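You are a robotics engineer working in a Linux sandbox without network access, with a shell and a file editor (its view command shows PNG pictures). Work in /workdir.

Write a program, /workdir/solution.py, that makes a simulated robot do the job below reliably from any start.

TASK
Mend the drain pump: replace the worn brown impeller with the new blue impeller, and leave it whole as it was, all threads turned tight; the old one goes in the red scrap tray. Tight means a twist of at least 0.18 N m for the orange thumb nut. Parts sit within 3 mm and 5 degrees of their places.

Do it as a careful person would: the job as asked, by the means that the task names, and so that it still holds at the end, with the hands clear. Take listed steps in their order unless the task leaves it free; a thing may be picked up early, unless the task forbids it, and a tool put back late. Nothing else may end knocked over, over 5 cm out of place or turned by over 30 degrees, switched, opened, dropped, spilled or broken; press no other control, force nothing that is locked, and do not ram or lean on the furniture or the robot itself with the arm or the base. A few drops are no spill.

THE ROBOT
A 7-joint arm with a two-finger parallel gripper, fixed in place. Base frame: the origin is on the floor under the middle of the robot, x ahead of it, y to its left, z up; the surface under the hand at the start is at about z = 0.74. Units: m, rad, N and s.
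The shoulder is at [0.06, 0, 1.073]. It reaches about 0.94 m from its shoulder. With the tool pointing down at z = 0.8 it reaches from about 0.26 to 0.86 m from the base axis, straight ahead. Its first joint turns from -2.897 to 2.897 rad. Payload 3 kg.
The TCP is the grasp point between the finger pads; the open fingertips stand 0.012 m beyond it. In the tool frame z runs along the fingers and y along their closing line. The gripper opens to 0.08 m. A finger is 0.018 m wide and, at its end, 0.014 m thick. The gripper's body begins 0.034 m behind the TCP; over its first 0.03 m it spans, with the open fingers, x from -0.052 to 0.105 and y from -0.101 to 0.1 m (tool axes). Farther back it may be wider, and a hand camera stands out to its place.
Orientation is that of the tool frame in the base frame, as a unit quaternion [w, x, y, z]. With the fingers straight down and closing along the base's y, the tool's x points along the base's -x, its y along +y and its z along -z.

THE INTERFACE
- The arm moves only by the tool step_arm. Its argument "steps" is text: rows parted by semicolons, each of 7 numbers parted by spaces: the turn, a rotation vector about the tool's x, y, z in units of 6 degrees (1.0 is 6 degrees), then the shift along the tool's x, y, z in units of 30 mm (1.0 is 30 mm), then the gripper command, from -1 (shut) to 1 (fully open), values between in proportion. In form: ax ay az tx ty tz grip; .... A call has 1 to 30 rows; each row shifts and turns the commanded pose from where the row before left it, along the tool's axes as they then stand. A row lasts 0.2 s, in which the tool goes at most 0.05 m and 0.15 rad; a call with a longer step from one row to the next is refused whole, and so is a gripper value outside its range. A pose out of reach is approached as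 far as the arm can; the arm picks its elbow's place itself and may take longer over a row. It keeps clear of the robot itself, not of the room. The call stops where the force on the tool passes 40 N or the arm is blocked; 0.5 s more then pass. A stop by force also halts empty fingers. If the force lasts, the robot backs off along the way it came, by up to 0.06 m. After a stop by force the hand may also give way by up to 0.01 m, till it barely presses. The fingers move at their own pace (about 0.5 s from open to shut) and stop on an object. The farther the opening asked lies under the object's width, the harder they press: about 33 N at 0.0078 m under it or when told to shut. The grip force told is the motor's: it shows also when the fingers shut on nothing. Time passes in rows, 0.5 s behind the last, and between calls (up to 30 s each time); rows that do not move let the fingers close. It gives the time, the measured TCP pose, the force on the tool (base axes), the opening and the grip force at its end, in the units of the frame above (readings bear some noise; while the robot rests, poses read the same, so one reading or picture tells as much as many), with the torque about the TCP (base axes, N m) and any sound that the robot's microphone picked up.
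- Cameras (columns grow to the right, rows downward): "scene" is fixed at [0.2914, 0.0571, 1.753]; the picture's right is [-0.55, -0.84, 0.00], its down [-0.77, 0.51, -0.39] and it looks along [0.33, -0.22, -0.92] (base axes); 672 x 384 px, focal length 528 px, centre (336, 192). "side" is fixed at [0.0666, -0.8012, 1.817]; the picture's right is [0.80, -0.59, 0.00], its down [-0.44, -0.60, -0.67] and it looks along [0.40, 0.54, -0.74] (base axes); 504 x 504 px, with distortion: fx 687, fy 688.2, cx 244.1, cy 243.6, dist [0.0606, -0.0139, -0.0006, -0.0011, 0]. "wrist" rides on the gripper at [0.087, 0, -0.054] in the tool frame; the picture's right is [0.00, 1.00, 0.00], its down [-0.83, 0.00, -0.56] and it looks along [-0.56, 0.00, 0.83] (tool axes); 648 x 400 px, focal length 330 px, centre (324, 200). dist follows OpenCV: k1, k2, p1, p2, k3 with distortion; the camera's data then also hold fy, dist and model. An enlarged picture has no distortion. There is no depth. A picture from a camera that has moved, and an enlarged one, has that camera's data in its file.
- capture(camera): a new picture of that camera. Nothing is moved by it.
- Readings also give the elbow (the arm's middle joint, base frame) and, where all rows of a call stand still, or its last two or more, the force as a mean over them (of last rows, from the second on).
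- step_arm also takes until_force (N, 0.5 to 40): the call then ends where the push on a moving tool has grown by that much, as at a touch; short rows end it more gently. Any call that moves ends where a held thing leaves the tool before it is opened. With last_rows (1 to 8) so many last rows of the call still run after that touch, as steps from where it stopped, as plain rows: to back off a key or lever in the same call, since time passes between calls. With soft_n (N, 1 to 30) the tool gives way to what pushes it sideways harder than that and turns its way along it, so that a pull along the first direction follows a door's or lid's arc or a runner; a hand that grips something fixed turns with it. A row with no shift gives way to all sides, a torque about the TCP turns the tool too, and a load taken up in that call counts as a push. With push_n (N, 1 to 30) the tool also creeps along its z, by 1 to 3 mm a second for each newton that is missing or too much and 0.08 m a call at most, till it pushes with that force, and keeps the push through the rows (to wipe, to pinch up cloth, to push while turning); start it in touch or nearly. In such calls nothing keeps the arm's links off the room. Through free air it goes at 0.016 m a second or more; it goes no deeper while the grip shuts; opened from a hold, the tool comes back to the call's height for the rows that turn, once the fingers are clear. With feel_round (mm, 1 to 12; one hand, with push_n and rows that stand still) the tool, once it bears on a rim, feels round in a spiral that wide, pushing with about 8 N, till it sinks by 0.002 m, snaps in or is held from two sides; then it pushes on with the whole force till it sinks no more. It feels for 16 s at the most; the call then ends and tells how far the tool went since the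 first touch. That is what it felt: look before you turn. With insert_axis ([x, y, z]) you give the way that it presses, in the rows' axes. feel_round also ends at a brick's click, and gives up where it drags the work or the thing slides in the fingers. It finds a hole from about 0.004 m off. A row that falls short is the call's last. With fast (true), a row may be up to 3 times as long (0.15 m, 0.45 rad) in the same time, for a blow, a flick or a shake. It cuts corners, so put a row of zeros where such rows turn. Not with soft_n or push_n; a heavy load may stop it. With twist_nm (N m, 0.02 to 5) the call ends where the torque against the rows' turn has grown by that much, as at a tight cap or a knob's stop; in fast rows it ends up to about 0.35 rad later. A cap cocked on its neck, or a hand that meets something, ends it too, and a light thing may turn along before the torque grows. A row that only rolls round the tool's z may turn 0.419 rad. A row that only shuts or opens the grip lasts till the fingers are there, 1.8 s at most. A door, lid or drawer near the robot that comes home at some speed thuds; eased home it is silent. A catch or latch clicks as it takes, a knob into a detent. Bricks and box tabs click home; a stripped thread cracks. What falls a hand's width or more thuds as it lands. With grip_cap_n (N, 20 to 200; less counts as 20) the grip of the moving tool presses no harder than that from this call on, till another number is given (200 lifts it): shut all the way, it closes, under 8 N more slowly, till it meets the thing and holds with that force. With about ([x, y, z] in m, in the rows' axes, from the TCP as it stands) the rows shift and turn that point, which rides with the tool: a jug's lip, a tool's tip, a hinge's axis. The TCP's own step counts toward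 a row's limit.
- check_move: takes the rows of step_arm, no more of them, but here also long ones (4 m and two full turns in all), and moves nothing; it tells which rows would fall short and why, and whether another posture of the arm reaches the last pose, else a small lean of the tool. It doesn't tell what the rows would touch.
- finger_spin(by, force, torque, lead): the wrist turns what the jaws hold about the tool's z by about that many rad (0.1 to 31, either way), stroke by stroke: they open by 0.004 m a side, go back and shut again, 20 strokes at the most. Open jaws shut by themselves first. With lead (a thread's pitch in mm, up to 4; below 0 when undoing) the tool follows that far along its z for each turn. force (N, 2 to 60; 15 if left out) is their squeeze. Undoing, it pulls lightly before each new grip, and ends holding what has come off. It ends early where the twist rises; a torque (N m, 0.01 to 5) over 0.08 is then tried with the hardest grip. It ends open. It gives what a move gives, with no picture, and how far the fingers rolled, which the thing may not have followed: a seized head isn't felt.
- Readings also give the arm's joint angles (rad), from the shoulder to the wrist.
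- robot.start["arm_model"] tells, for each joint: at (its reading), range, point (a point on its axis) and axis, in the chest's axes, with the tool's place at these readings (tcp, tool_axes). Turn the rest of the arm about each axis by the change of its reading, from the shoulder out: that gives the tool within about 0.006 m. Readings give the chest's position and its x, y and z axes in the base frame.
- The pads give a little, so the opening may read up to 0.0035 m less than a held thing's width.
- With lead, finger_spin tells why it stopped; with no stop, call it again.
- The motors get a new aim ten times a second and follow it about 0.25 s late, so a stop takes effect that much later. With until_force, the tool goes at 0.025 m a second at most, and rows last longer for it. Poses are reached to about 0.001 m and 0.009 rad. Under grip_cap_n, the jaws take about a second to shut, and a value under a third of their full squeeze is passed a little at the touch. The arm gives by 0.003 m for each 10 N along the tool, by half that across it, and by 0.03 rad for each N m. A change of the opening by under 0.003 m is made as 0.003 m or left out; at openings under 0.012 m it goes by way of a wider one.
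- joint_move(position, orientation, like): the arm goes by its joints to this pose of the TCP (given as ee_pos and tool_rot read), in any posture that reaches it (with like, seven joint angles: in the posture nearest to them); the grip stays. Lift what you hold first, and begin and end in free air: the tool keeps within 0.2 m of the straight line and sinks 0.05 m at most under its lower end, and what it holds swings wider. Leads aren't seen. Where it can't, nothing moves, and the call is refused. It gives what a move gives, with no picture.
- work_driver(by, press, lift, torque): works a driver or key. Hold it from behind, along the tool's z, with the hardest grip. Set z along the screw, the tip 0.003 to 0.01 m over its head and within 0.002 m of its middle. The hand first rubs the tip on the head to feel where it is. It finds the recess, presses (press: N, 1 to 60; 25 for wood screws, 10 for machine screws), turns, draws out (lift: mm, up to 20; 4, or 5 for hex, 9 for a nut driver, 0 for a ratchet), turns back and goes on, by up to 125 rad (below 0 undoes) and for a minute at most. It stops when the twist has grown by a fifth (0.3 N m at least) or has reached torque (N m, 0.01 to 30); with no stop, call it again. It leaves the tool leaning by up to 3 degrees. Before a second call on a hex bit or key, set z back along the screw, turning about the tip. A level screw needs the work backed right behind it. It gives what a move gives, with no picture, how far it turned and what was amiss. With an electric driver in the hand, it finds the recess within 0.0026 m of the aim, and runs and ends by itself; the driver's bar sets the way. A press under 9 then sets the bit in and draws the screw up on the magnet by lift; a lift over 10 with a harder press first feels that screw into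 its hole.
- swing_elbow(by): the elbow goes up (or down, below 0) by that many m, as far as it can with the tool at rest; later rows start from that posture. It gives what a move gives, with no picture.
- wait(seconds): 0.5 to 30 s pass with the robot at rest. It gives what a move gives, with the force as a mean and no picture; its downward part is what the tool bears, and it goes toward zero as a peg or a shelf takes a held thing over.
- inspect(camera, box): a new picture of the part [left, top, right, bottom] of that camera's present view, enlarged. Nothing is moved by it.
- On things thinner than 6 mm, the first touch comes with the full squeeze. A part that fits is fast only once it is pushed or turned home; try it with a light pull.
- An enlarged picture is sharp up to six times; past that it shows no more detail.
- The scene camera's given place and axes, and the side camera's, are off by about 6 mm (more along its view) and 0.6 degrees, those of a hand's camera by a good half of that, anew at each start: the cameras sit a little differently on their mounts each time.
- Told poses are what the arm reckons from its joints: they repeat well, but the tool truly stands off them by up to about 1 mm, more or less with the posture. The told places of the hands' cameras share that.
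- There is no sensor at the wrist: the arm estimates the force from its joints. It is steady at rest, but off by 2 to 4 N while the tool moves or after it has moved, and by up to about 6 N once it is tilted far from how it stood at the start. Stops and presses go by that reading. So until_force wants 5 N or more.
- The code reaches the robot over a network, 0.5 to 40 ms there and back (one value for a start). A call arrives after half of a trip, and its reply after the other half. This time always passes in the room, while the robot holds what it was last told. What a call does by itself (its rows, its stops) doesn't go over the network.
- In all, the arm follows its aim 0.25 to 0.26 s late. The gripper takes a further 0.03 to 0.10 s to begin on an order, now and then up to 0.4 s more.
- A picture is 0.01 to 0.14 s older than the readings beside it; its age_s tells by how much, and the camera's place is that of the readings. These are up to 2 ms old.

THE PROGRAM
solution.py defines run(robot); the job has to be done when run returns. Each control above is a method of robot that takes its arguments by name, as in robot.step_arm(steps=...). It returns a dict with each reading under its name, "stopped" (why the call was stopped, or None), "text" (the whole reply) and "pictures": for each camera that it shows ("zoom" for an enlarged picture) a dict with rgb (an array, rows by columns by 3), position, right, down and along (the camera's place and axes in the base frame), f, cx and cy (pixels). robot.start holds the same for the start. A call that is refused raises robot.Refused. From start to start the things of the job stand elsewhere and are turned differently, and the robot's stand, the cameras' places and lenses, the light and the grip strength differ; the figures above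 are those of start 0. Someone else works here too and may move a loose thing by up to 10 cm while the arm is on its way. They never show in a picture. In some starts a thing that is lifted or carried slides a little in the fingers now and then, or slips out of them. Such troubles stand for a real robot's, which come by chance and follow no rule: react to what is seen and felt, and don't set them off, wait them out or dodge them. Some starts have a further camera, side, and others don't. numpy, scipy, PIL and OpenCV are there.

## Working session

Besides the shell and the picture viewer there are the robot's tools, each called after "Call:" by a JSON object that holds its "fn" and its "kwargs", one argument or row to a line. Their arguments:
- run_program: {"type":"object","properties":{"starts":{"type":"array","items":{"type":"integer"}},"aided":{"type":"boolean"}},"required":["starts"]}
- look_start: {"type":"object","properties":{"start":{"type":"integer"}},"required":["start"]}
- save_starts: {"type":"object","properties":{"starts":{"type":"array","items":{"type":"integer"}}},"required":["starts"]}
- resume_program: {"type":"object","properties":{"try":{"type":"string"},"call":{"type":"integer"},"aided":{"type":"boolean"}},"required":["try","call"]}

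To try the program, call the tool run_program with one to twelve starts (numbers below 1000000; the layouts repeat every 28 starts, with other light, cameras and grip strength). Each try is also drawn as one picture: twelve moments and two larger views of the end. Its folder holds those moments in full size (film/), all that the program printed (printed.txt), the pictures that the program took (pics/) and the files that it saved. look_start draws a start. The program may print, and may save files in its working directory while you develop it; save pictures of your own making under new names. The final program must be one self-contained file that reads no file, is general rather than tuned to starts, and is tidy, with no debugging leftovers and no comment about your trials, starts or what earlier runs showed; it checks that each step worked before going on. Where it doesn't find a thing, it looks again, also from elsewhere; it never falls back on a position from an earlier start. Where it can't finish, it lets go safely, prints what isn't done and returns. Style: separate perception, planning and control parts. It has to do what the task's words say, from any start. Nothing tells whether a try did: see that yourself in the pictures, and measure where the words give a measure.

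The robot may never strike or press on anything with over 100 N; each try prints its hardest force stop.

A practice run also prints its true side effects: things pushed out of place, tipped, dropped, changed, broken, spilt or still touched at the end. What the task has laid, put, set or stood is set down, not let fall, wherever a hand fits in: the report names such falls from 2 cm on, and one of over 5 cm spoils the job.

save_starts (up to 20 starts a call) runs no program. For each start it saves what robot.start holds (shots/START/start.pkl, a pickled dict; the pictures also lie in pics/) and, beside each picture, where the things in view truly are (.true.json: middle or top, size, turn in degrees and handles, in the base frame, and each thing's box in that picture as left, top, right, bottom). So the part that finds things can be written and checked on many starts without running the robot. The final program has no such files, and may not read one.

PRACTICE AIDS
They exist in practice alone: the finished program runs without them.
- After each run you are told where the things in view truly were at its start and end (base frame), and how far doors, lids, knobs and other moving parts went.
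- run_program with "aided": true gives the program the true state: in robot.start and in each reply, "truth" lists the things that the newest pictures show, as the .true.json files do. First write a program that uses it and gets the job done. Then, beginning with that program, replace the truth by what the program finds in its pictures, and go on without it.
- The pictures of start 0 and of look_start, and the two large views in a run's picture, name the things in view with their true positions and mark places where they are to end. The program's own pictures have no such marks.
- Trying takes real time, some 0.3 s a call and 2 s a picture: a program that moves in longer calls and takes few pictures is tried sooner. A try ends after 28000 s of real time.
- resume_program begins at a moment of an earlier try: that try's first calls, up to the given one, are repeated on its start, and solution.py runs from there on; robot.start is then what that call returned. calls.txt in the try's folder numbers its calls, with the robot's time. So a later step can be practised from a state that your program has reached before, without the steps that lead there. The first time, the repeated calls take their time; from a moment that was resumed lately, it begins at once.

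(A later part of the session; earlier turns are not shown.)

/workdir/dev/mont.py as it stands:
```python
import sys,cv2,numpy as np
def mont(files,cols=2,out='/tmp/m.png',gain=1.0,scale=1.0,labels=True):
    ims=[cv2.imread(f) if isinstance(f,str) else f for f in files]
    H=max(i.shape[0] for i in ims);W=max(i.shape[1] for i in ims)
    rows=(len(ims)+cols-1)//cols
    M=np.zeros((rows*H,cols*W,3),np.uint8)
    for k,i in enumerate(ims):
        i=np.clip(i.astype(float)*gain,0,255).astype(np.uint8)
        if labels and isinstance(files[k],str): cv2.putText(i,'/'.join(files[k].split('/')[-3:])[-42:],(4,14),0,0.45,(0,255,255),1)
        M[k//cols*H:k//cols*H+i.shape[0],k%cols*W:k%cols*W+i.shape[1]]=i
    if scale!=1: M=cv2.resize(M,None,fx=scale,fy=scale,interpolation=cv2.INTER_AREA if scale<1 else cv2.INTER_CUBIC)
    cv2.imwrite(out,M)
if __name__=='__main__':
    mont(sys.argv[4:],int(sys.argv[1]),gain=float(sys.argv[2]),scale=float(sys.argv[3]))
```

```bash
cd /workdir && cat src/f_job.py
```

```text
# =============================================================================
# The job
# =============================================================================

TIGHT = 0.27                # twist to be read; the task asks for 0.18, and the reading is rough
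TIGHTENING_GRIP = 35        # at this force the pads slip on a nut before its thread can come to harm
RUNNING_SQUEEZE = 0.021     # opening asked for on a nut that turns freely
HOME = 1.6 * MM             # a part that is seen no higher than this above its seat is down
LEAD = THREAD_PITCH * STROKE / (2 * np.pi)


class Repair:
    """The steps of the job. Each checks its result, and can be begun again after a Setback."""

    def __init__(self, robot):
        self.robot, self.work, self.bench = robot, Work(), None
        self.arm = Arm(robot)
        self.eyes = Eyes(robot, self.arm)

    # ---- looking -------------------------------------------------------------

    def search(self, what, near, spot):
        """Look from one lookout after another until spot(view) gives something."""
        for hand in lookouts(near):
            self.arm.travel(hand)
            found = spot(self.eyes.look())
            if found is not None:
                return found
        raise Setback(f"the {what} was not found")

    def find_pump(self, near):
        work = self.work
        nuts = [nut for nut in work.nuts if nut.fitted]
        work.pump = self.search("pump", near, lambda view: spot_pump(view, work.pump_model(), nuts)).frame

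    def check_pump(self, view):
        if not see_pump(self.work, view):
            self.find_pump(origin(self.work.pump))
            raise Setback("the pump was not where it had been")

    def look_at(self, item):
        return self.eyes.look(item.middle, item.part.radius + 0.03)

    def spot_upright(self, view, item, near):
        """An upright item anywhere in a picture: patches of its colour are enlarged and tried one by one."""
        for point in candidates(self.work, view, item, near):
            close = self.eyes.look(point, item.part.radius + 0.03)
            fit = on_support(close, item.part, point, self.work.surroundings(item))
            if fit.good and fit.edges > 0.7:
                return fit.frame
        return None

    def examine(self, item, near):
        """Look at a place from four sides; returns whether the item lies there, in whatever pose."""
        centre, views = at_height(near, TABLE + 0.04), []
        for hand in views_round(centre):
            self.arm.travel(hand)
            views.append(self.eyes.look(centre, SEARCH_SPAN + 0.02))
        return see_anywhere(self.work, views, item, centre)

    def search_afield(self, item, near):
        """Examine each new patch of an item's colour that the lookouts show."""
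        examined = [near]

        def spot(view):
            for point in candidates(self.work, view, item, near)[:2]:
                if len(examined) < 6 and all(flat_distance(point, place) > 0.08 for place in examined):
                    examined.append(point)
                    if self.examine(item, point):
                        return item.frame
            return None

        self.search(item.name, near, spot)

    def look_at_seat(self, item, yaw):
        """Whether an item is on its seat, seen from above it."""
        self.arm.hover(hand_pose(origin(self.work.seat(item)), yaw))
        view = self.eyes.look(origin(self.work.pump) + 0.09 * UP, 0.09)
        self.check_pump(view)
        return see_seated(self.work, view, item)

    def check_seated(self, item, yaw):
        if not self.look_at_seat(item, yaw):
            self.work.lose(item, origin(self.work.seat(item)))
            raise Setback(f"the {item.name} is not on its seat")

    def locate(self, item):
        """Find an item if it is missing: where it was lost, back on its seat, or farther afield."""
        work = self.work
        if item.fitted or item.frame is not None:
            return
        near, seat = origin(work.pump) if item.near is None else item.near, origin(work.seat(item))
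        found = self.examine(item, near)
        at_seat = np.linalg.norm(origin(item.frame) - seat) < 0.01 if found else flat_distance(near, seat) < 0.04
        if not (at_seat and self.look_at_seat(item, yaw_between_studs(work.pump)) or found):
            self.search_afield(item, near)

    def find_tray(self):
        work, tray = self.work, None
        near = origin(work.pump if work.tray is None else work.tray)
        if work.tray is not None:
            self.arm.travel(facing(near, height=CRUISE + 0.06))
            tray = scrap_tray(self.eyes.look())
        work.tray = self.search("scrap tray", near, scrap_tray) if tray is None else tray

    def calibrate_camera(self):
        work, views = self.work, []
        self.eyes.wood = wood_colour(self.eyes.look(), origin(work.pump))
        for hand in calibration_poses(work.pump):
            self.arm.travel(hand)
            views.append(self.eyes.look(origin(work.pump) + 0.1 * UP, 0.08))
        correction, pump = calibrate(views, work.pump_model(), work.pump)
        if not all(judge([view], work.pump_model(), pump, []).edges > 0.7 for view in views):
            raise Setback("the views of the pump do not agree")
        self.eyes.correction, work.pump = correction, pump

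    def map_table(self):
        work = self.work
        self.bench = Bench(origin(work.pump))
        middle = origin(work.pump) - 0.08 * ray(heading(origin(work.pump)))
        for turn_by in (2.9, 1.5, 0, -1.5):
            self.arm.travel(within_reach(hand_pose(at_height(middle, LOOKOUT), heading(middle) + turn_by)))
            view = self.eyes.look()
            self.bench.add(view)
            if work.tray is None:
                work.tray = scrap_tray(view)
            if work.spare.frame is None:
                work.spare.frame = self.spot_upright(view, work.spare, origin(work.pump))

    def survey(self):
        scene = View(self.arm.call(self.robot.capture, camera="scene")["pictures"]["scene"])
        hint = spot_pump(scene, self.work.pump_model(), self.work.nuts)
        self.find_pump(origin(hint.frame) if hint else scene.ground(scene.centre, TABLE))
        self.calibrate_camera()
        self.map_table()

    # ---- taking hold ---------------------------------------------------------

    def straddle(self, hand, opening, start=TABLE):
        """Bring the open fingers down to a pose; gently for the last part, and from a height on."""
        self.arm.open(opening)
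        above = raised_to(hand, max(start, hand[2, 3] + 0.028))
        self.arm.move(above, step=0.03)
        self.arm.move(above)
        if self.arm.lower(hand, 8) > 2 * MM:
            raise Setback("the fingers met something on their way down")

    def reach_fitted(self, item, yaw):
        """Put the open fingers round an item on the pump."""
        work, part = self.work, item.part
        self.check_seated(item, yaw)
        self.straddle(hand_pose(origin(item.frame) + part.grip * UP, yaw), part.opening)
        if not see_between_fingers(work, self.eyes.look(), item):
            raise Setback(f"the {item.name} is not between the fingers")
        self.arm.settle(hand_pose(origin(item.frame) + part.grip * UP, yaw))

    def plan_grip(self, item):
        """The hand's pose on a loose item, and the opening to get there with."""
        ways = grips_of(item)
        for opening in item.part.width + np.array([0.016, 0.008]):
            hand = self.bench.clearest(ways, opening, self.work.surroundings(item), item.solids())
            if hand is not None:
                return hand, opening
        self.work.lose(item, item.middle)
        raise Setback(f"there is no way to take the {item.name}")

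    def reach_loose(self, item):
        """Put the open fingers round an item that is not on its seat."""
        work, arm = self.work, self.arm
        arm.hover(hand_pose(item.middle, yaw_of(self.plan_grip(item)[0])))
        at_pump = flat_distance(item.middle, origin(work.pump)) < 0.16
        if at_pump:
            see_pump(work, self.eyes.look())
        if not see_loose(work, self.look_at(item), item, 0.015):
            work.lose(item, item.middle)
            raise Setback(f"the {item.name} is not where it was")
        hand, opening = self.plan_grip(item)
        hold = inverse(item.frame) @ hand
        if gap_between(raised_to(hand, arm.height), arm.pose) > 0.003:
            arm.hover(hand)
        self.straddle(hand, opening, TABLE + PUMP_TOP if at_pump else TABLE)
        if not see_loose(work, self.eyes.look(), item, 0.005) or gap_between(item.frame @ hold, hand) > 0.008:
            work.lose(item, item.middle)
            raise Setback(f"the {item.name} is not between the fingers")
        arm.settle(item.frame @ hold)

    def lift(self, item):
        """Close the fingers on an item and lift it gently."""
        work, arm = self.work, self.arm
        arm.grasp(item.part)
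        start, fitted = arm.pose, item.fitted
        work.held, item.fitted, item.grip = item, False, inverse(start) @ item.frame
        if arm.move(shifted(start, 0.008 * UP), step=0.002, until_force=7):
            arm.move(start)
            arm.open(item.part.opening)
            work.held, item.fitted = None, fitted
            raise Setback(f"the {item.name} does not come off")
        arm.move(shifted(start, 0.028 * UP), step=0.01)

    def hold(self, item):
        """Have an item in the fingers, above the pump's height."""
        if self.work.held is not item:
            self.locate(item)
            if not item.fitted:
                self.reach_loose(item)
            elif item.part is NUT:
                self.unscrew(item)
            else:
                self.reach_fitted(item, yaw_between_studs(self.work.pump))
            self.lift(item)
        self.arm.rise()

    def hold_straight(self, item):
        """Have an item in the fingers as it is needed for fitting; if it lay otherwise, it is stood up first."""
        for _ in range(6):
            self.hold(item)
            if see_load(self.work, self.eyes.look()) and sits_well(item):
                return
            self.park(item)
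        raise Setback(f"the {item.name} cannot be stood upright")

    # ---- putting down --------------------------------------------------------

    def release(self):
        item, self.work.held = self.work.held, None
        self.arm.open(item.part.opening)
        self.arm.move(shifted(self.arm.pose, 0.03 * UP), step=0.015)

    def plan_setting(self, places):
        """The first of the places that the held item can be put on, and the hand's pose there."""
        item = self.work.held
        for place in places:
            hand = self.bench.clearest(settings_of(item, place), item.part.opening, self.work.surroundings(item))
            if hand is not None:
                return place, hand
            self.bench.strike_out(place, 0.01)
        raise Setback(f"there is no room to set the {item.name} down")

    def set_down(self, places, ground):
        """Put the held item, as upright as can be, on a place that shows the colour of the ground."""
        work, arm, item = self.work, self.arm, self.work.held
        see_load(work, self.eyes.look())
        place, hand = self.plan_setting(places)
        goal = origin(hand @ item.grip)
        arm.hover(hand)
        view = self.eyes.look()
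        seen = see_load(work, view)
        blockers = work.load_solids(view.hand) + work.surroundings(item)
        if ground_share(view, place, item.part.radius + 0.006, ground, blockers) < 0.8:
            self.bench.strike_out(place, item.part.radius)
            raise Setback(f"the place for the {item.name} is taken")
        hand = shifted(hand, goal - origin(hand @ item.grip))
        arm.move(shifted(hand, (0.018 if seen else 0.05) * UP), step=0.03)
        if arm.lower(hand, 5, slack=0.003) > 0.012 and seen:
            self.bench.strike_out(place, item.part.radius)
            raise Setback(f"the {item.name} met something on its way down")
        lying = arm.pose @ item.grip
        item.frame = pose(at_height(origin(lying), place[2])) @ spin(bearing(lying[:3, 0]))
        self.release()
        arm.rise(arm.height + 0.05)
        if tilt_of(lying) > 0.5 or not see_loose(work, self.look_at(item), item, 0.012):
            work.lose(item, place)
            self.locate(item)

    def park(self, item):
        self.hold(item)
        place = self.bench.parking(item.part, self.work.pump, self.work.loose())
        if place is None:
            raise Setback(f"there is no free place for the {item.name}")
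        self.set_down([place], "wood")

    def scrap(self, item):
        self.hold(item)
        self.find_tray()
        self.set_down(places_in_tray(self.work.tray), "red")
        if not self.work.in_tray(item):
            raise Setback(f"the {item.name} is not in the scrap tray")

    def check_scrap(self, item):
        if self.work.held is None and item.frame is not None:
            self.find_tray()
            if not see_loose(self.work, self.look_at(item), item, 0.015):
                self.work.lose(item, origin(self.work.tray))
        self.locate(item)
        if self.work.held or not self.work.in_tray(item):
            self.scrap(item)

    # ---- fitting -------------------------------------------------------------

    def aim(self, item, yaw, height):
        """Look at the load and the pump; returns the pose that has the load at a height over its seat."""
        view = self.eyes.look()
        if not see_load(self.work, view) or not sits_well(item):
            raise Setback(f"the {item.name} has slid in the fingers")
        self.check_pump(view)
        return hand_over_seat(self.work.seat(item), item, yaw, height)

    def insert(self, item):
        """Put an item on its seat; a nut as far as it goes without turning."""
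        work, arm, part = self.work, self.arm, item.part
        self.hold_straight(item)
        yaw = yaw_facing_in(work.pump, origin(work.seat(item))) if part is NUT else yaw_between_studs(work.pump)
        arm.hover(hand_over_seat(work.seat(item), item, yaw, part.entry))
        arm.move(self.aim(item, yaw, part.entry + 0.012), step=0.015)
        arm.settle(self.aim(item, yaw, part.entry + 0.0025))
        rest = THREAD_LENGTH if part is NUT else 0.0
        down = hand_over_seat(work.seat(item), item, yaw, part.seat + rest)
        margin = min((part.entry - part.seat - rest) / 2 + 0.2 * MM, 3 * MM)
        if arm.lower(down, 5, slack=0.002) > margin:
            arm.feel_for_hole()
        if arm.height > down[2, 3] + margin:
            arm.move(shifted(arm.pose, 0.025 * UP), step=0.005)
            self.park(item)
            raise Setback(f"the {item.name} did not go down on its seat")
        item.fitted, item.height = True, rest
        self.release()

    def fit(self, item):
        self.locate(item)
        if not item.fitted or item.height > HOME:
            self.insert(item)
        self.check_seated(item, yaw_between_studs(self.work.pump))
        if item.height > HOME:
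            raise Setback(f"the {item.name} stands too high")

    # ---- nuts ----------------------------------------------------------------

    def reach_nut(self, nut):
        """Put the open fingers round a nut on its stud; returns the yaw at the middle of a stroke."""
        yaw = yaw_for_turning(self.work.pump, origin(self.work.seat(nut)))
        self.reach_fitted(nut, yaw)
        return yaw

    def stroke(self, yaw, way, lead=LEAD, squeeze=RUNNING_SQUEEZE):
        """Take a new grip and turn a nut so many strokes down, or up if below 0; returns whether it got tight."""
        self.arm.regrip(yaw + way * STROKE / 2, squeeze, TIGHTENING_GRIP if way > 0 else 200)
        limit = {"twist_nm": 0.32} if way > 0 else {}
        return self.arm.send(self.arm.roll_rows(way * STROKE, way * lead), **limit)

    def follow_nut(self, nut, yaw):
        """See between the fingers how high a nut has got, and bring the hand level with it."""
        work, arm = self.work, self.arm
        arm.send(arm.roll_back(yaw))
        work.pump = shifted(work.pump, at_height(origin(arm.pose) - origin(work.seat(nut)), 0))
        if not see_seated(work, self.eyes.look(), nut):
            raise Setback("the nut is not between the fingers")
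        arm.settle(hand_pose(origin(nut.frame) + NUT.grip * UP, yaw))

    def unscrew(self, nut):
        yaw = self.reach_nut(nut)
        for _ in range(4):
            if nut.height > THREAD_LENGTH - 0.8 * MM:
                break
            for count in range(int(np.ceil((THREAD_LENGTH - nut.height) / LEAD))):
                self.stroke(yaw, -1, squeeze=NUT.squeeze if count < 2 else RUNNING_SQUEEZE)
            self.follow_nut(nut, yaw)
        else:
            raise Setback("the nut does not come up its thread")
        for _ in range(5):
            self.stroke(yaw, -1, lead=0.0)
        self.follow_nut(nut, yaw)

    def screw_on(self, nut):
        """Put a nut on its stud and run it down to the cover, without clamping that yet."""
        self.locate(nut)
        if not nut.fitted or nut.height > THREAD_LENGTH + HOME:
            self.insert(nut)
        yaw = self.reach_nut(nut)
        for _ in range(5):
            if nut.height < HOME:
                return self.arm.rise()
            way_to_go = THREAD_LENGTH if nut.height > THREAD_LENGTH - HOME else nut.height - 0.5 * MM
            for _ in range(round(way_to_go / LEAD)):
                if self.stroke(yaw, 1):
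                    break
            self.follow_nut(nut, yaw)
        raise Setback("the nut does not run down its thread")

    def holds_twist(self, yaw):
        """Measure the twist on a nut in small steps, against the readings of the same roll in the air."""
        arm = self.arm
        arm.send(arm.roll_back(yaw + STROKE / 2))
        idle = np.mean([arm.twist_after(STROKE / 12) for _ in range(8)])
        arm.regrip(yaw + STROKE / 2, NUT.squeeze, TIGHTENING_GRIP)
        twists = []
        while len(twists) < 24:
            twists.append(arm.twist_after(STROKE / 32) - idle)
            if len(twists) >= 3 and np.mean(twists[-3:]) > TIGHT:
                return True
        return False

    def nip_up(self, nut):
        """Turn a nut on a little; returns whether it is tight after that."""
        self.locate(nut)
        if not nut.fitted or nut.height > HOME:
            self.screw_on(nut)
        yaw = self.reach_nut(nut)
        self.stroke(yaw, 0.5, lead=0.0, squeeze=NUT.squeeze)
        tight = self.holds_twist(yaw)
        self.arm.send(self.arm.roll_back(yaw))
        self.check_seated(nut, yaw)
        return tight and nut.height < HOME

    def tighten(self):
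        """Go round the nuts until all are tight twice over, for tightening one may ease the others."""
        tight_in_a_row = 0
        for nut in self.work.nuts * 10:
            tight_in_a_row = tight_in_a_row + 1 if self.nip_up(nut) else 0
            if tight_in_a_row == 2 * len(self.work.nuts):
                return
        raise Setback("the nuts do not get tight")

    # ---- the whole -----------------------------------------------------------

    def steps(self):
        work = self.work
        yield "find the pump", self.survey, ()
        for number, nut in enumerate(work.nuts, 1):
            yield f"take off nut {number}", self.park, (nut,)
        yield "take off the cover", self.park, (work.cover,)
        yield "take out the seal ring", self.park, (work.ring,)
        yield "put the worn impeller in the scrap tray", self.scrap, (work.worn,)
        yield "fit the new impeller", self.fit, (work.spare,)
        yield "fit the seal ring", self.fit, (work.ring,)
        yield "fit the cover", self.fit, (work.cover,)
        for number, nut in enumerate(work.nuts, 1):
            yield f"screw on nut {number}", self.screw_on, (nut,)
        yield "tighten the nuts", self.tighten, ()
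        yield "see that the worn impeller still lies in the scrap tray", self.check_scrap, (work.worn,)

    def back_off(self):
        """Note a load that is gone, let go of all but a load, and lift the hand."""
        work, arm = self.work, self.arm
        if self.bench:
            self.bench.shun_last_choice()
        if work.held and not arm.holding:
            work.lose(work.held, origin(arm.pose))
        if not work.held:
            arm.open(max(arm.asked, arm.gap + 0.008 * arm.holding))
        arm.rise()

    def persist(self, step, arguments=(), tries=10):
        """Do a step, beginning it again after a setback; returns the last setback if it never worked."""
        trouble = None
        for _ in range(tries):
            try:
                if trouble:
                    self.back_off()
                step(*arguments)
                return None
            except Setback as setback:
                trouble = setback
        return trouble

    def withdraw(self):
        """Set down what is still held and lift the hand clear."""
        self.persist(self.back_off, tries=2)
        if self.work.held:
            self.persist(self.park, (self.work.held,), tries=3)
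        self.persist(self.back_off, tries=2)
        self.persist(self.arm.rise, (CRUISE + 0.05,), tries=2)


def run(robot):
    repair = Repair(robot)
    steps = list(repair.steps())
    for index, (_, step, arguments) in enumerate(steps):
        trouble = repair.persist(step, arguments)
        if trouble:
            repair.withdraw()
            print(f"Stopped: {trouble}. Not done: " + "; ".join(name for name, _, _ in steps[index:]) + ".")
            return
    repair.withdraw()
    print("The impeller is replaced, the nuts are tight and the worn impeller is in the scrap tray.")
```

```bash
cd /workdir && cat dev/trace.py dev/inject.py dev/vis.py build.sh
```

```text
# ---- development tracing (not part of the final program) ----
import pickle as _pk, time as _tm, traceback as _tb
_log = open('log.txt', 'w'); _S = dict(n=0, t=0.0, truth=[], views=[], depth=0, call=0)
def _p(*a):
    _log.write('%6.1f c%d ' % (_S['t'], _S['call']) + ' '.join(str(x) for x in a) + '\n'); _log.flush()
def _f(F):
    return '[%.1f %.1f %.1f y%.1f t%.1f]' % (*(origin(F) * 1000), np.degrees(bearing(F[:3, 0])), np.degrees(tilt_of(F)))
class _Robot:
    def __init__(s, r): s.r = r; s.start = r.start; s.Refused = r.Refused
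    def __getattr__(s, name):
        def call(**k):
            out = getattr(s.r, name)(**k); _S['call'] += 1; _S['t'] = out.get('t', _S['t'])
            if _S['call'] == 1: _p('KEYS', list(out))
            if name in ('step_arm', 'swing_elbow', 'wait'):
                snd = [l for l in out['text'].split('\n') if 'heard' in l.lower() or 'short' in l]
                aside = np.cross(ray(heading(np.array(out['ee_pos']))), np.subtract(out['elbow'], SHOULDER))[2]
                _p('    arm', k['steps'].count(';') + 1 if 'steps' in k else name, {a: b for a, b in k.items() if a != 'steps'} or '', out['ee_pos'], 'F', out['ft_force'], 'Mz', out['moment'][2], 'gap', out['finger_gap'], out['grip_force'], 'q7', out['joint angles'][6], 'el %.2f' % aside, 'STOP ' + out['stopped'][:70] if out['stopped'] else '', *snd)
            if k.get('feel_round'): _p('FEEL', out['stopped'], '|', out['text'][:400].replace('\n', ' / '))
            if out.get('truth'): _S['truth'] = out['truth']
            return out
        return call
_look = Eyes.look
def _look2(self, *a):
    v = _look(self, *a); v.n = _S['call']; w = _S['job'].work
    _S['views'].append(dict(n=v.n, told=v.told, frame=v.frame, f=v.focal, centre=v.centre, wood=v.wood, hand=self.arm.pose, gap=self.arm.gap, truth=_S['truth'], fits=[], pump=w.pump, tray=w.tray, items=[(i.part.name, i.seat, i.fitted, i.frame, i.grip if i is w.held else None, i.height) for i in w.items]))
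    cv2.imwrite('v%d.jpg' % v.n, v.rgb[:, :, ::-1].astype(np.uint8), [cv2.IMWRITE_JPEG_QUALITY, 97, cv2.IMWRITE_JPEG_SAMPLING_FACTOR, cv2.IMWRITE_JPEG_SAMPLING_FACTOR_444])
    _p('   look', v.n, 'f%.0f' % v.focal); return v
Eyes.look = _look2
def _wrapfit(name):
    g = globals()[name]
    def h(view, model, *a, **k):
        t = _tm.process_time(); r = g(view, model, *a, **k)
        what = model.name if isinstance(model, Part) else len(model)
        _p('   ', name, what, 'none' if r is None else '%s e%.2f c%.2f' % (_f(r.frame), r.edges, r.colour), '%.1fs' % (_tm.process_time() - t))
        if r is not None and _S['views']: _S['views'][-1]['fits'].append((name, what, r.frame))
        return r
    globals()[name] = h
for _n in ('spot_pump', 'track', 'on_support', 'on_seat', 'in_any_pose'):
    if _n in globals(): _wrapfit(_n)
def _truth(item):
    key = {'thumb nut': 'nut', 'cover': 'cover', 'seal ring': 'seal', 'worn impeller': 'brown', 'new impeller': 'blue imp', 'pump': 'pump body'}[item]
    return [(t['centre'], t['yaw'], t['tilt']) for t in _S['truth'] if key in t['name'] and 'centre' in t]
def _wrapsee(name):
    g = globals()[name]
    def h(work, view, *a):
        before = a[0].frame if name == 'see_between_fingers' else None
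        r = g(work, view, *a); item = a[0] if a else work.held
        if name == 'see_anywhere': pass
        if name == 'see_load':
            G = item.grip; _p('   LOAD', item.name, r, np.round(apply(G, item.part.grip * UP) * 1000, 2), 'tilt', np.round(np.degrees(G[:2, 2]), 1), _truth(item.name) if item.part is not NUT else '')
        if name == 'see_pump': _p('   PUMP', r, _f(work.pump), _truth('pump'))
        if name == 'see_seated': _p('   SEAT', item.name, r, round(item.height * 1000, 2), _truth(item.name))
        if name == 'see_between_fingers':
            f = judge([view], item.part.solids, item.frame, work.surroundings(item)); _p('   BETWEEN', item.name, r, np.round((origin(item.frame) - origin(before)) * 1000, 2), 'e%.2f c%.2f' % (f.edges, f.colour))
        return r
    globals()[name] = h
for _n in ('see_load', 'see_pump', 'see_seated', 'see_between_fingers'): _wrapsee(_n)
def _wrapjob(name):
    g = getattr(Repair, name)
    def h(self, *a, **k):
        _S['job'] = self; w = self.work; item = next((x for x in a if isinstance(x, Item)), w.held)
        if name != 'locate' or not (item.fitted or item.frame is not None): _p('>', name, item.name if item else '')
        try: r = g(self, *a, **k)
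        except Setback as e:
            if not hasattr(e, 'said'): e.said = 1; _p('!! SETBACK in', name, e, _truth(item.name) if item else '')
            raise
        if name == 'holds_twist': _p('TWIST', r)
        if name == 'examine': _p('EXAMINE', item.name, r, _f(item.frame) if r else '', _truth(item.name))
        if name == 'survey':
            C = self.eyes.correction; _p('CAL', np.round(origin(C) * 1000, 2), np.round(np.degrees(rotvec_of(C[:3, :3])), 2), 'wood', np.round(self.eyes.wood, 2), 'pump', _f(w.pump), 'tray', None if w.tray is None else _f(w.tray), 'spare', None if w.spare.frame is None else _f(w.spare.frame))
            cv2.imwrite('bench.png', self.bench.bare.reshape(self.bench.shape)[::-1, ::-1].astype(np.uint8) * 255)
        return r
    setattr(Repair, name, h)
for _n in 'survey find_pump locate examine search_afield hold_straight find_tray reach_fitted reach_loose lift unscrew set_down park scrap insert fit screw_on nip_up tighten holds_twist check_scrap back_off withdraw'.split(): _wrapjob(_n)
_run = run
def run(robot):
    try: _run(_Robot(robot))
    except Exception:
        _p('!! CRASH', _tb.format_exc()); raise
    finally:
        _pk.dump(_S['views'], open('views.pkl', 'wb')); _p('END cpu %.0f' % _tm.process_time())

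_clearest = Bench.clearest
def _clearest2(self, ways, opening, *a):
    t = _tm.process_time(); h = _clearest(self, ways, opening, *a)
    _p('   PLAN', round(opening, 3), None if h is None else ('at', np.round(origin(h), 4), 'lean %.0f wrist %.1f cost %.0f' % (np.degrees(lean_angle(h)), wrist_turn(h), next(c for c, x in ways if x is h))), '%.1fs' % (_tm.process_time() - t)); return h
Bench.clearest = _clearest2

# ---- practice only: made-up slips over the pump and aiming errors ----
_I = dict(rng=None, at=None, left=3)
_lift = Repair.lift
def _lift2(self, item):
    rng = _I['rng']; _I['at'] = None; was = item.fitted
    _lift(self, item)
    chance = {'thumb nut': DROP_NUT, 'cover': DROP_COVER, 'seal ring': DROP_RING}.get(item.name, DROP_IMP)
    if _I['left'] and not getattr(item, 'dropped', 0) and rng.random() < chance:
        _I['at'] = (was, origin(self.work.seat(item)), rng.uniform(0.005, 0.09), item)
Repair.lift = _lift2
_step = Arm.step
def _step2(self, rows, **o):
    if self.loaded and _I['at'] and not o:
        away, seat, d, item = _I['at']; P = self.pose
        for i, row in enumerate(rows):
            Q = P @ pose(row[3:6] * 0.03, turn(row[:3] * np.radians(6)))
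            a, b = flat_distance(origin(P), seat), flat_distance(origin(Q), seat); P = Q
            if item is _S['job'].work.held and P[2, 3] > 0.9 and abs(a - b) > 0.004 and (a <= d + 0.02 < b if away else a > d + 0.04 >= b):
                _I['at'] = None; _I['left'] -= 1; item.dropped = 1; _p('!! INJECT drop', item.name, 'away' if away else 'towards', round(d, 3))
                rows = [r.copy() for r in rows[:i + 3]]
                for r in rows[i:]: r[6] = min(1, 2 * (item.part.width + 0.02) / 0.08 - 1)
                last = self.row(); rows += [np.r_[last[:6], rows[-1][6]], last, last]
                break
    return _step(self, rows, **o)
Arm.step = _step2
_aim = Repair.aim
def _aim2(self, item, yaw, height):
    h = _aim(self, item, yaw, height); rng = _I['rng']
    if height < item.part.entry + 0.005 and rng.random() < AIM_ERROR:
        e = rng.uniform(0.0012, 0.0025) * ray(rng.uniform(0, 6.28)); _p('!! INJECT aim', item.name, np.round(e * 1000, 1)); _I['err'] = e; return shifted(h, e)
    return h
Repair.aim = _aim2
_lower = Arm.lower
def _lower2(self, hand, *a, **k):
    e = _I.pop('err', None); return _lower(self, hand if e is None else shifted(hand, e), *a, **k)
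Arm.lower = _lower2
_check = Repair.check_scrap
def _check2(self, item):
    if RECHECK and not _I.get('done'):
        _I['done'] = 1
        for nut in self.work.nuts[:2]:
            yaw = self.reach_nut(nut); _p('RECHECK'); self.holds_twist(yaw); self.arm.send(self.arm.roll_back(yaw)); self.arm.rise()
    _check(self, item)
Repair.check_scrap = _check2
_run2 = run
def run(robot):
    _I['rng'] = np.random.default_rng(int(abs(robot.start['pictures']['scene']['position'][0]) * 1e7) + SEED); _run2(robot)
import pickle,json,glob,sys,time
sys.path.insert(0,'/workdir/dev')
for _f in sorted(glob.glob('/workdir/src/[a-f]_*.py')): exec(compile(open(_f).read(),_f,'exec'))
from mont import mont
np.set_printoptions(precision=2,suppress=True,linewidth=200)
def load(f,C=np.eye(4),wood=USUAL_WOOD):
    p=pickle.load(open('/workdir/runs/'+f+'.pkl','rb')); v=View(p,C,wood); v.pic=p
    if 'rot' in p:
        q=p['rot']; v.hand=pose(p['ee'],Rotation.from_quat([*q[1:],q[0]]).as_matrix()); v.fingers=moved(finger_solids(p['gap']),v.hand)
    return v
def tru(v,name): return sorted([t for t in v.pic['truth'] if name in t['name'] and 'centre' in t],key=lambda t:np.linalg.norm(np.array(t['centre'])-v.pic['ee']))
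def draw(view,solids,blockers=(),k=1,gain=1.4,im=None,col=(0,255,0)):
    if im is None: im=cv2.resize(np.clip(view.rgb[:,:,::-1]*gain,0,255).astype(np.uint8),None,fx=k,fy=k,interpolation=cv2.INTER_CUBIC)
    if solids:
        P,_=outline(view,solids,list(blockers),0.002)
        for u in (view.project(P)+0.5)*k-0.5: cv2.circle(im,(int(u[0]*16),int(u[1]*16)),12,col,-1,cv2.LINE_AA,4)
    return im
def items0(): return [new_item(RING),new_item(COVER)]+[new_item(NUT,a) for a in STUD_ANGLES]
def model_of(items): return PUMP_BODY+[s for i in items for s in i.solids(i.seat)]

_VC={}
def views_of(run):
    if run not in _VC: _VC[run]={d['n']:d for d in pickle.load(open('/workdir/runs/%s/views.pkl'%run,'rb'))}
    return _VC[run]
def V(run,n):
    d=views_of(run)[n]; rgb=cv2.imread('/workdir/runs/%s/v%d.jpg'%(run,n))[:,:,::-1]
    T=d['told']; pic=dict(right=T[:3,0],down=T[:3,1],along=T[:3,2],position=T[:3,3],f=d['f'],cx=d['centre'][0]+.5,cy=d['centre'][1]+.5,rgb=rgb)
    v=View(pic,inverse(T)@d['frame'],d['wood']); v.d=d; v.hand=d['hand']; v.gap=d['gap']; v.fingers=moved(finger_solids(d['gap']),d['hand']); v.n=n
    return v
def crop(v,point,half,k,layers=(),gain=1.5):
    im=draw(v,None,k=k,gain=gain)
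    for solids,col in layers: draw(v,solids,k=k,im=im,col=col)
    u=(v.project(point)+0.5)*k
    return cv2.getRectSubPix(im,(int(2*half*k),int(2*half*k)),(float(u[0]),float(u[1])))
def sheet(ims,cols,path='/tmp/m.png'):
    h=max(i.shape[0] for i in ims); w=max(i.shape[1] for i in ims); rows=(len(ims)+cols-1)//cols
    out=np.zeros((h*rows,w*cols,3),np.uint8)
    for j,i in enumerate(ims): out[j//cols*h:j//cols*h+i.shape[0],j%cols*w:j%cols*w+i.shape[1]]=i
    cv2.imwrite(path,out)
def label(im,t): cv2.putText(im,str(t),(4,16),0,0.5,(0,255,255),1,cv2.LINE_AA); return im

def work_of(d):
    w=Work(); w.pump=d['pump']; w.tray=d['tray']
    for it,(name,seat,fitted,frame,grip,height) in zip(w.items,d['items']):
        it.fitted,it.frame,it.grip,it.height=fitted,frame,grip,height
        if grip is not None: w.held=it
    return w
def fs(F): return '[%.1f %.1f %.1f y%.0f t%.1f]'%(*(origin(F)*1000),np.degrees(bearing(F[:3,0])),np.degrees(tilt_of(F)))
#!/bin/bash
# ./build.sh [dev ["PARAMS python line"]]
cd /workdir; cat src/[a-f]_*.py > solution.py
[ "$1" = dev ] && cat dev/trace.py >> solution.py
[ -n "$2" ] && { echo "$2" >> solution.py; cat dev/inject.py >> solution.py; }
python3 -m py_compile solution.py && wc -l solution.py
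```

```bash
cd /workdir && ls runs | tail -30 && ls dev old && grep -h -A12 "> lift seal ring" runs/017_start1/log.txt | cut -c1-200 | head -40; sed -n '/experiment/,$p' solution.py | head -60; tail -50 solution.py
```

```text
014_start8
014_start9
015_start0
015_start1
015_start13
015_start14
015_start18
015_start19
015_start23
015_start25
015_start3
015_start6
015_start8
015_start9
016_start19
016_start3
017_start0
017_start1
017_start13
017_start14
017_start18
017_start2
017_start21
017_start23
017_start25
017_start6
017_start8
017_start9
018_start13
019_start13
dev:
base.py
dims.pkl
dims.py
edit.py
geo0.py
inject.py
mont.py
t1.py
t2.py
t3.py
t4.py
t5.py
t6.py
t7.py
t8.py
trace.py
turns.py
twist.py
vis.py
vis0.py
wc.pkl

old:
solution_017.py
src_v1
src_v2
 556.5 c325 > lift seal ring
 557.5 c326     arm 1 {'grip_cap_n': 200} [0.3518, 0.6045, 0.8321] F [-1.7, 1.1, 0.4] Mz -0.04 gap 0.057 33.8 q7 0.044 el -0.04 
 559.0 c327     arm 5 {'until_force': 7} [0.3517, 0.6042, 0.84] F [-1.6, 1.2, -1.0] Mz -0.29 gap 0.057 34.2 q7 0.044 el -0.04 
 560.1 c328     arm 3  [0.3518, 0.6044, 0.8603] F [0.0, 0.0, -1.0] Mz -0.13 gap 0.0486 7.3 q7 0.038 el -0.04 
 561.0 c329     arm 2  [0.3518, 0.6051, 0.9147] F [-0.3, -0.5, -0.7] Mz -0.24 gap 0.0486 6.3 q7 0.023 el -0.03 
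 561.0 c329 > set_down seal ring
 561.0 c330    look 330 f330
 561.0 c330    LOAD seal ring True [-0.68 -0.23  0.51] tilt [0.  0.4] [([0.351, 0.605, 0.902], -21.0, 0)]
 561.0 c330    PLAN 0.07 ('at', array([0.1554, 0.549 , 0.7614]), 'lean 0 wrist -0.4 cost 0') 0.1s
 563.0 c331     arm 6  [0.1558, 0.5485, 0.9138] F [-0.6, 1.5, 0.2] Mz 0.05 gap 0.0486 6.6 q7 -0.208 el -0.04 
 563.7 c332     arm 1  [0.155, 0.5499, 0.915] F [-1.3, 0.0, -1.2] Mz -0.04 gap 0.0486 6.4 q7 -0.213 el -0.04 
 563.7 c333    look 333 f330
 563.7 c333    LOAD seal ring True [-0.69 -0.33  0.69] tilt [-0.   0.3] [([0.154, 0.549, 0.902], 10.0, 0)]
--
 738.5 c479 > lift seal ring
 739.5 c480     arm 1 {'grip_cap_n': 200} [0.1561, 0.5501, 0.7601] F [-1.0, -0.3, 0.5] Mz -0.03 gap 0.0489 6.5 q7 -0.145 el -0.04 
 741.0 c481     arm 5 {'until_force': 7} [0.1561, 0.5499, 0.7681] F [-1.1, 0.8, -1.6] Mz -0.29 gap 0.0489 6.4 q7 -0.148 el -0.04 
 742.1 c482     arm 3  [0.1561, 0.5499, 0.788] F [-0.9, -0.3, 0.2] Mz -0.28 gap 0.0489 6.8 q7 -0.161 el -0.04 
 743.6 c483     arm 5  [0.1562, 0.5503, 0.9154] F [-0.9, 0.5, -0.2] Mz -0.19 gap 0.0489 6.5 q7 -0.262 el -0.03 
 743.6 c484    look 484 f330
 743.6 c484    LOAD seal ring True [-0.08 -0.05 -0.25] tilt [-0.4  0.1] [([0.156, 0.55, 0.903], 11.0, 0)]
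 745.4 c485     arm 6  [0.3507, 0.6042, 0.9147] F [-0.4, 0.3, 0.2] Mz -0.07 gap 0.0489 6.6 q7 -0.005 el -0.02 
 746.1 c486     arm 1  [0.3523, 0.6046, 0.9151] F [-0.4, 0.0, 0.2] Mz -0.13 gap 0.0489 6.6 q7 0.003 el -0.02 
 746.1 c487    look 487 f330
 746.1 c487    LOAD seal ring True [-0.13 -0.25 -0.4 ] tilt [-0.5  0.3] [([0.352, 0.604, 0.902], -21.0, 1)]
 746.1 c487     track 19 [350.9 604.5 740.0 y-21.2 t0.0] e0.93 c1.00 0.1s
 746.1 c487    PUMP True [350.9 604.5 740.0 y-21.2 t0.0] [([0.35, 0.605, 0.79], -21.0, 0)]
    def box_round(self, point, radius):
        self.whole.frame = self.arm.pose @ self.mount @ self.correction
        pixel, half = self.whole.project(point), radius * self.whole.scale(point)
        low, high = np.maximum(pixel - half, 0), np.minimum(pixel + half, self.whole.size)
        return [int(value) for value in (*low, *high)] if np.all(high - low > 30) else None

    def look(self, point=None, radius=None):
        """A new picture: the whole view, or an enlarged one round a point."""
        box = None if point is None else self.box_round(point, radius)
        if box:
            picture = self.arm.call(self.robot.inspect, camera="wrist", box=box)["pictures"]["zoom"]
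        else:
            picture = self.arm.call(self.robot.capture, camera="wrist")["pictures"]["wrist"]
        hand = self.arm.pose
        view = View({**picture, "position": origin(hand @ self.mount)}, self.correction, self.wood)
        view.add_hand(hand, self.arm.gap)
        return view



def run(robot):
    class R:
        start={**robot.start,'arm_model':{'range':[[0,0]]*6+[[-3.65,2.08]]}}; Refused=robot.Refused
        def __getattr__(s,n): return getattr(robot,n)
    arm=Arm(R()); arm.asked=0.07; H=arm.pose
    def ring():
        T=robot.capture(camera='wrist')['truth']
        return next((np.array(t['centre']),t['tilt']) for t in T if 'seal' in t['name'] and 'centre' in t)
    sets=dict(A=(.047,200,.01),D=(.041,200,.01),H=(.034,200,.01),F=(.047,200,.03))
    rng=np.random.default_rng(1); res={k:[] for k in sets}; c0,_=ring(); off=origin(H)-c0; c=c0
    for i in range(20):
        for k,(sq,cap,st) in sets.items():
            H2=shifted(H,c-c0+np.r_[rng.normal(0,.0003,2),0])
            arm.move(H2,step=.01); arm.step([arm.jaw_row(sq)],grip_cap_n=cap)
            arm.step(arm.path_rows(arm.pose,shifted(H2,.008*UP),.003))
            why=arm.step(arm.path_rows(arm.pose,shifted(H2,.028*UP),st))
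            c,t=ring(); dz=(arm.height-c[2]-off[2])*1000
            s='%.0f/%.0f:%.0f%s'%(arm.gap*1000,arm.reading['grip_force'],dz,'!' if why else '')
            if dz<8:
                goal=shifted(arm.pose,c0-c)
                arm.move(shifted(goal,.009*UP),step=.01); arm.move(shifted(goal,-.001*UP),step=.002,until_force=6)
                if arm.height>goal[2,3]+.002: arm.feel_for_hole(); s+='f'
                s+='>%.0f'%(arm.gap*1000)
            arm.step([arm.jaw_row(.07)]); c,t=ring()
            if c[2]>.821: s+='*'
            res[k].append(s)
            if np.hypot(*(c-c0)[:2])>.008: print('gone',c); break
        else: continue
        break
    for k in sets: print(k,sets[k],' '.join(res[k]))
```

```bash
cd /workdir && grep -h -A40 "> insert seal ring" runs/017_start1/log.txt | cut -c1-190 | head -70
```

```text
 725.2 c467 > insert seal ring
 725.2 c467 > hold_straight seal ring
 725.2 c467 > reach_loose seal ring
 725.2 c467    PLAN 0.074 ('at', array([0.1555, 0.5492, 0.7605]), 'lean 0 wrist -0.4 cost 0') 0.1s
 727.5 c468     arm 6  [0.1555, 0.5498, 0.9155] F [-0.6, -0.1, -0.2] Mz -0.05 gap 0.0259 0.1 q7 -0.251 el -0.03 
 728.3 c469     arm 1  [0.1556, 0.5501, 0.9158] F [-0.7, 0.3, 0.2] Mz -0.12 gap 0.0259 0.0 q7 -0.251 el -0.03 
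 728.3 c470    look 470 f810
 728.3 c470     track 2 [155.8 549.5 740.0 y10.1 t0.0] e1.00 c0.94 0.1s
 728.3 c470    PLAN 0.074 ('at', array([0.1558, 0.5495, 0.7605]), 'lean 0 wrist -0.4 cost 0') 0.1s
 729.6 c471     arm 1  [0.1556, 0.5502, 0.9158] F [-0.7, 0.2, 0.1] Mz -0.11 gap 0.0737 0.1 q7 -0.251 el -0.03 
 731.1 c472     arm 5  [0.1551, 0.5491, 0.7876] F [-1.5, -0.2, -0.3] Mz -0.1 gap 0.0737 0.0 q7 -0.159 el -0.04 
 731.9 c473     arm 1  [0.1568, 0.5488, 0.7886] F [-1.7, -0.5, 0.3] Mz -0.06 gap 0.0737 0.0 q7 -0.155 el -0.04 
 734.0 c474     arm 8 {'until_force': 8} [0.1551, 0.5493, 0.761] F [-0.1, 0.1, 0.9] Mz 0.07 gap 0.0737 0.1 q7 -0.129 el -0.04 
 734.0 c475    look 475 f330
 734.0 c475     track 2 [155.8 549.9 740.0 y10.1 t0.0] e0.97 c1.00 0.1s
 735.2 c476     arm 3  [0.1561, 0.5502, 0.7603] F [-1.0, -0.2, 1.2] Mz -0.05 gap 0.0737 0.1 q7 -0.147 el -0.04 
 736.3 c477     arm 3  [0.1561, 0.5501, 0.7603] F [-0.3, 0.1, 0.1] Mz -0.11 gap 0.0737 0.1 q7 -0.14 el -0.04 
 737.4 c478     arm 3  [0.1552, 0.5492, 0.7613] F [-1.3, -0.2, 1.1] Mz -0.07 gap 0.0737 0.1 q7 -0.122 el -0.04 
 738.5 c479     arm 3  [0.1562, 0.5501, 0.76] F [-1.1, -0.7, 0.9] Mz 0.02 gap 0.0737 0.1 q7 -0.145 el -0.04 
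 738.5 c479 > lift seal ring
 739.5 c480     arm 1 {'grip_cap_n': 200} [0.1561, 0.5501, 0.7601] F [-1.0, -0.3, 0.5] Mz -0.03 gap 0.0489 6.5 q7 -0.145 el -0.04 
 741.0 c481     arm 5 {'until_force': 7} [0.1561, 0.5499, 0.7681] F [-1.1, 0.8, -1.6] Mz -0.29 gap 0.0489 6.4 q7 -0.148 el -0.04 
 742.1 c482     arm 3  [0.1561, 0.5499, 0.788] F [-0.9, -0.3, 0.2] Mz -0.28 gap 0.0489 6.8 q7 -0.161 el -0.04 
 743.6 c483     arm 5  [0.1562, 0.5503, 0.9154] F [-0.9, 0.5, -0.2] Mz -0.19 gap 0.0489 6.5 q7 -0.262 el -0.03 
 743.6 c484    look 484 f330
 743.6 c484    LOAD seal ring True [-0.08 -0.05 -0.25] tilt [-0.4  0.1] [([0.156, 0.55, 0.903], 11.0, 0)]
 745.4 c485     arm 6  [0.3507, 0.6042, 0.9147] F [-0.4, 0.3, 0.2] Mz -0.07 gap 0.0489 6.6 q7 -0.005 el -0.02 
 746.1 c486     arm 1  [0.3523, 0.6046, 0.9151] F [-0.4, 0.0, 0.2] Mz -0.13 gap 0.0489 6.6 q7 0.003 el -0.02 
 746.1 c487    look 487 f330
 746.1 c487    LOAD seal ring True [-0.13 -0.25 -0.4 ] tilt [-0.5  0.3] [([0.352, 0.604, 0.902], -21.0, 1)]
 746.1 c487     track 19 [350.9 604.5 740.0 y-21.2 t0.0] e0.93 c1.00 0.1s
 746.1 c487    PUMP True [350.9 604.5 740.0 y-21.2 t0.0] [([0.35, 0.605, 0.79], -21.0, 0)]
 748.0 c488     arm 5  [0.3503, 0.6049, 0.8512] F [-0.9, 0.2, 0.1] Mz -0.11 gap 0.0489 7.1 q7 0.007 el -0.02 
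 748.0 c489    look 489 f330
 748.0 c489    LOAD seal ring True [-0.06 -0.31 -0.36] tilt [-0.3  0.3] [([0.35, 0.605, 0.839], -21.0, 1)]
 748.0 c489     track 19 [351.4 604.8 740.0 y-21.1 t0.0] e0.89 c0.95 0.1s
 748.0 c489    PUMP True [351.4 604.8 740.0 y-21.1 t0.0] [([0.35, 0.605, 0.79], -21.0, 0)]
 749.5 c490     arm 1  [0.3509, 0.6053, 0.8411] F [-1.1, -0.6, 0.3] Mz 0.09 gap 0.0562 34.4 q7 0.005 el -0.02 
 750.7 c491     arm 3  [0.3511, 0.604, 0.8412] F [-1.2, -0.4, 1.4] Mz -0.01 gap 0.057 34.3 q7 0.007 el -0.02 
 751.8 c492     arm 3  [0.351, 0.6058, 0.8421] F [-0.6, 0.3, -0.3] Mz -0.02 gap 0.057 33.7 q7 0.005 el -0.02 
 752.9 c493     arm 3  [0.3508, 0.6049, 0.8419] F [-1.0, 0.0, 0.4] Mz -0.11 gap 0.057 33.6 q7 0.009 el -0.02 
```

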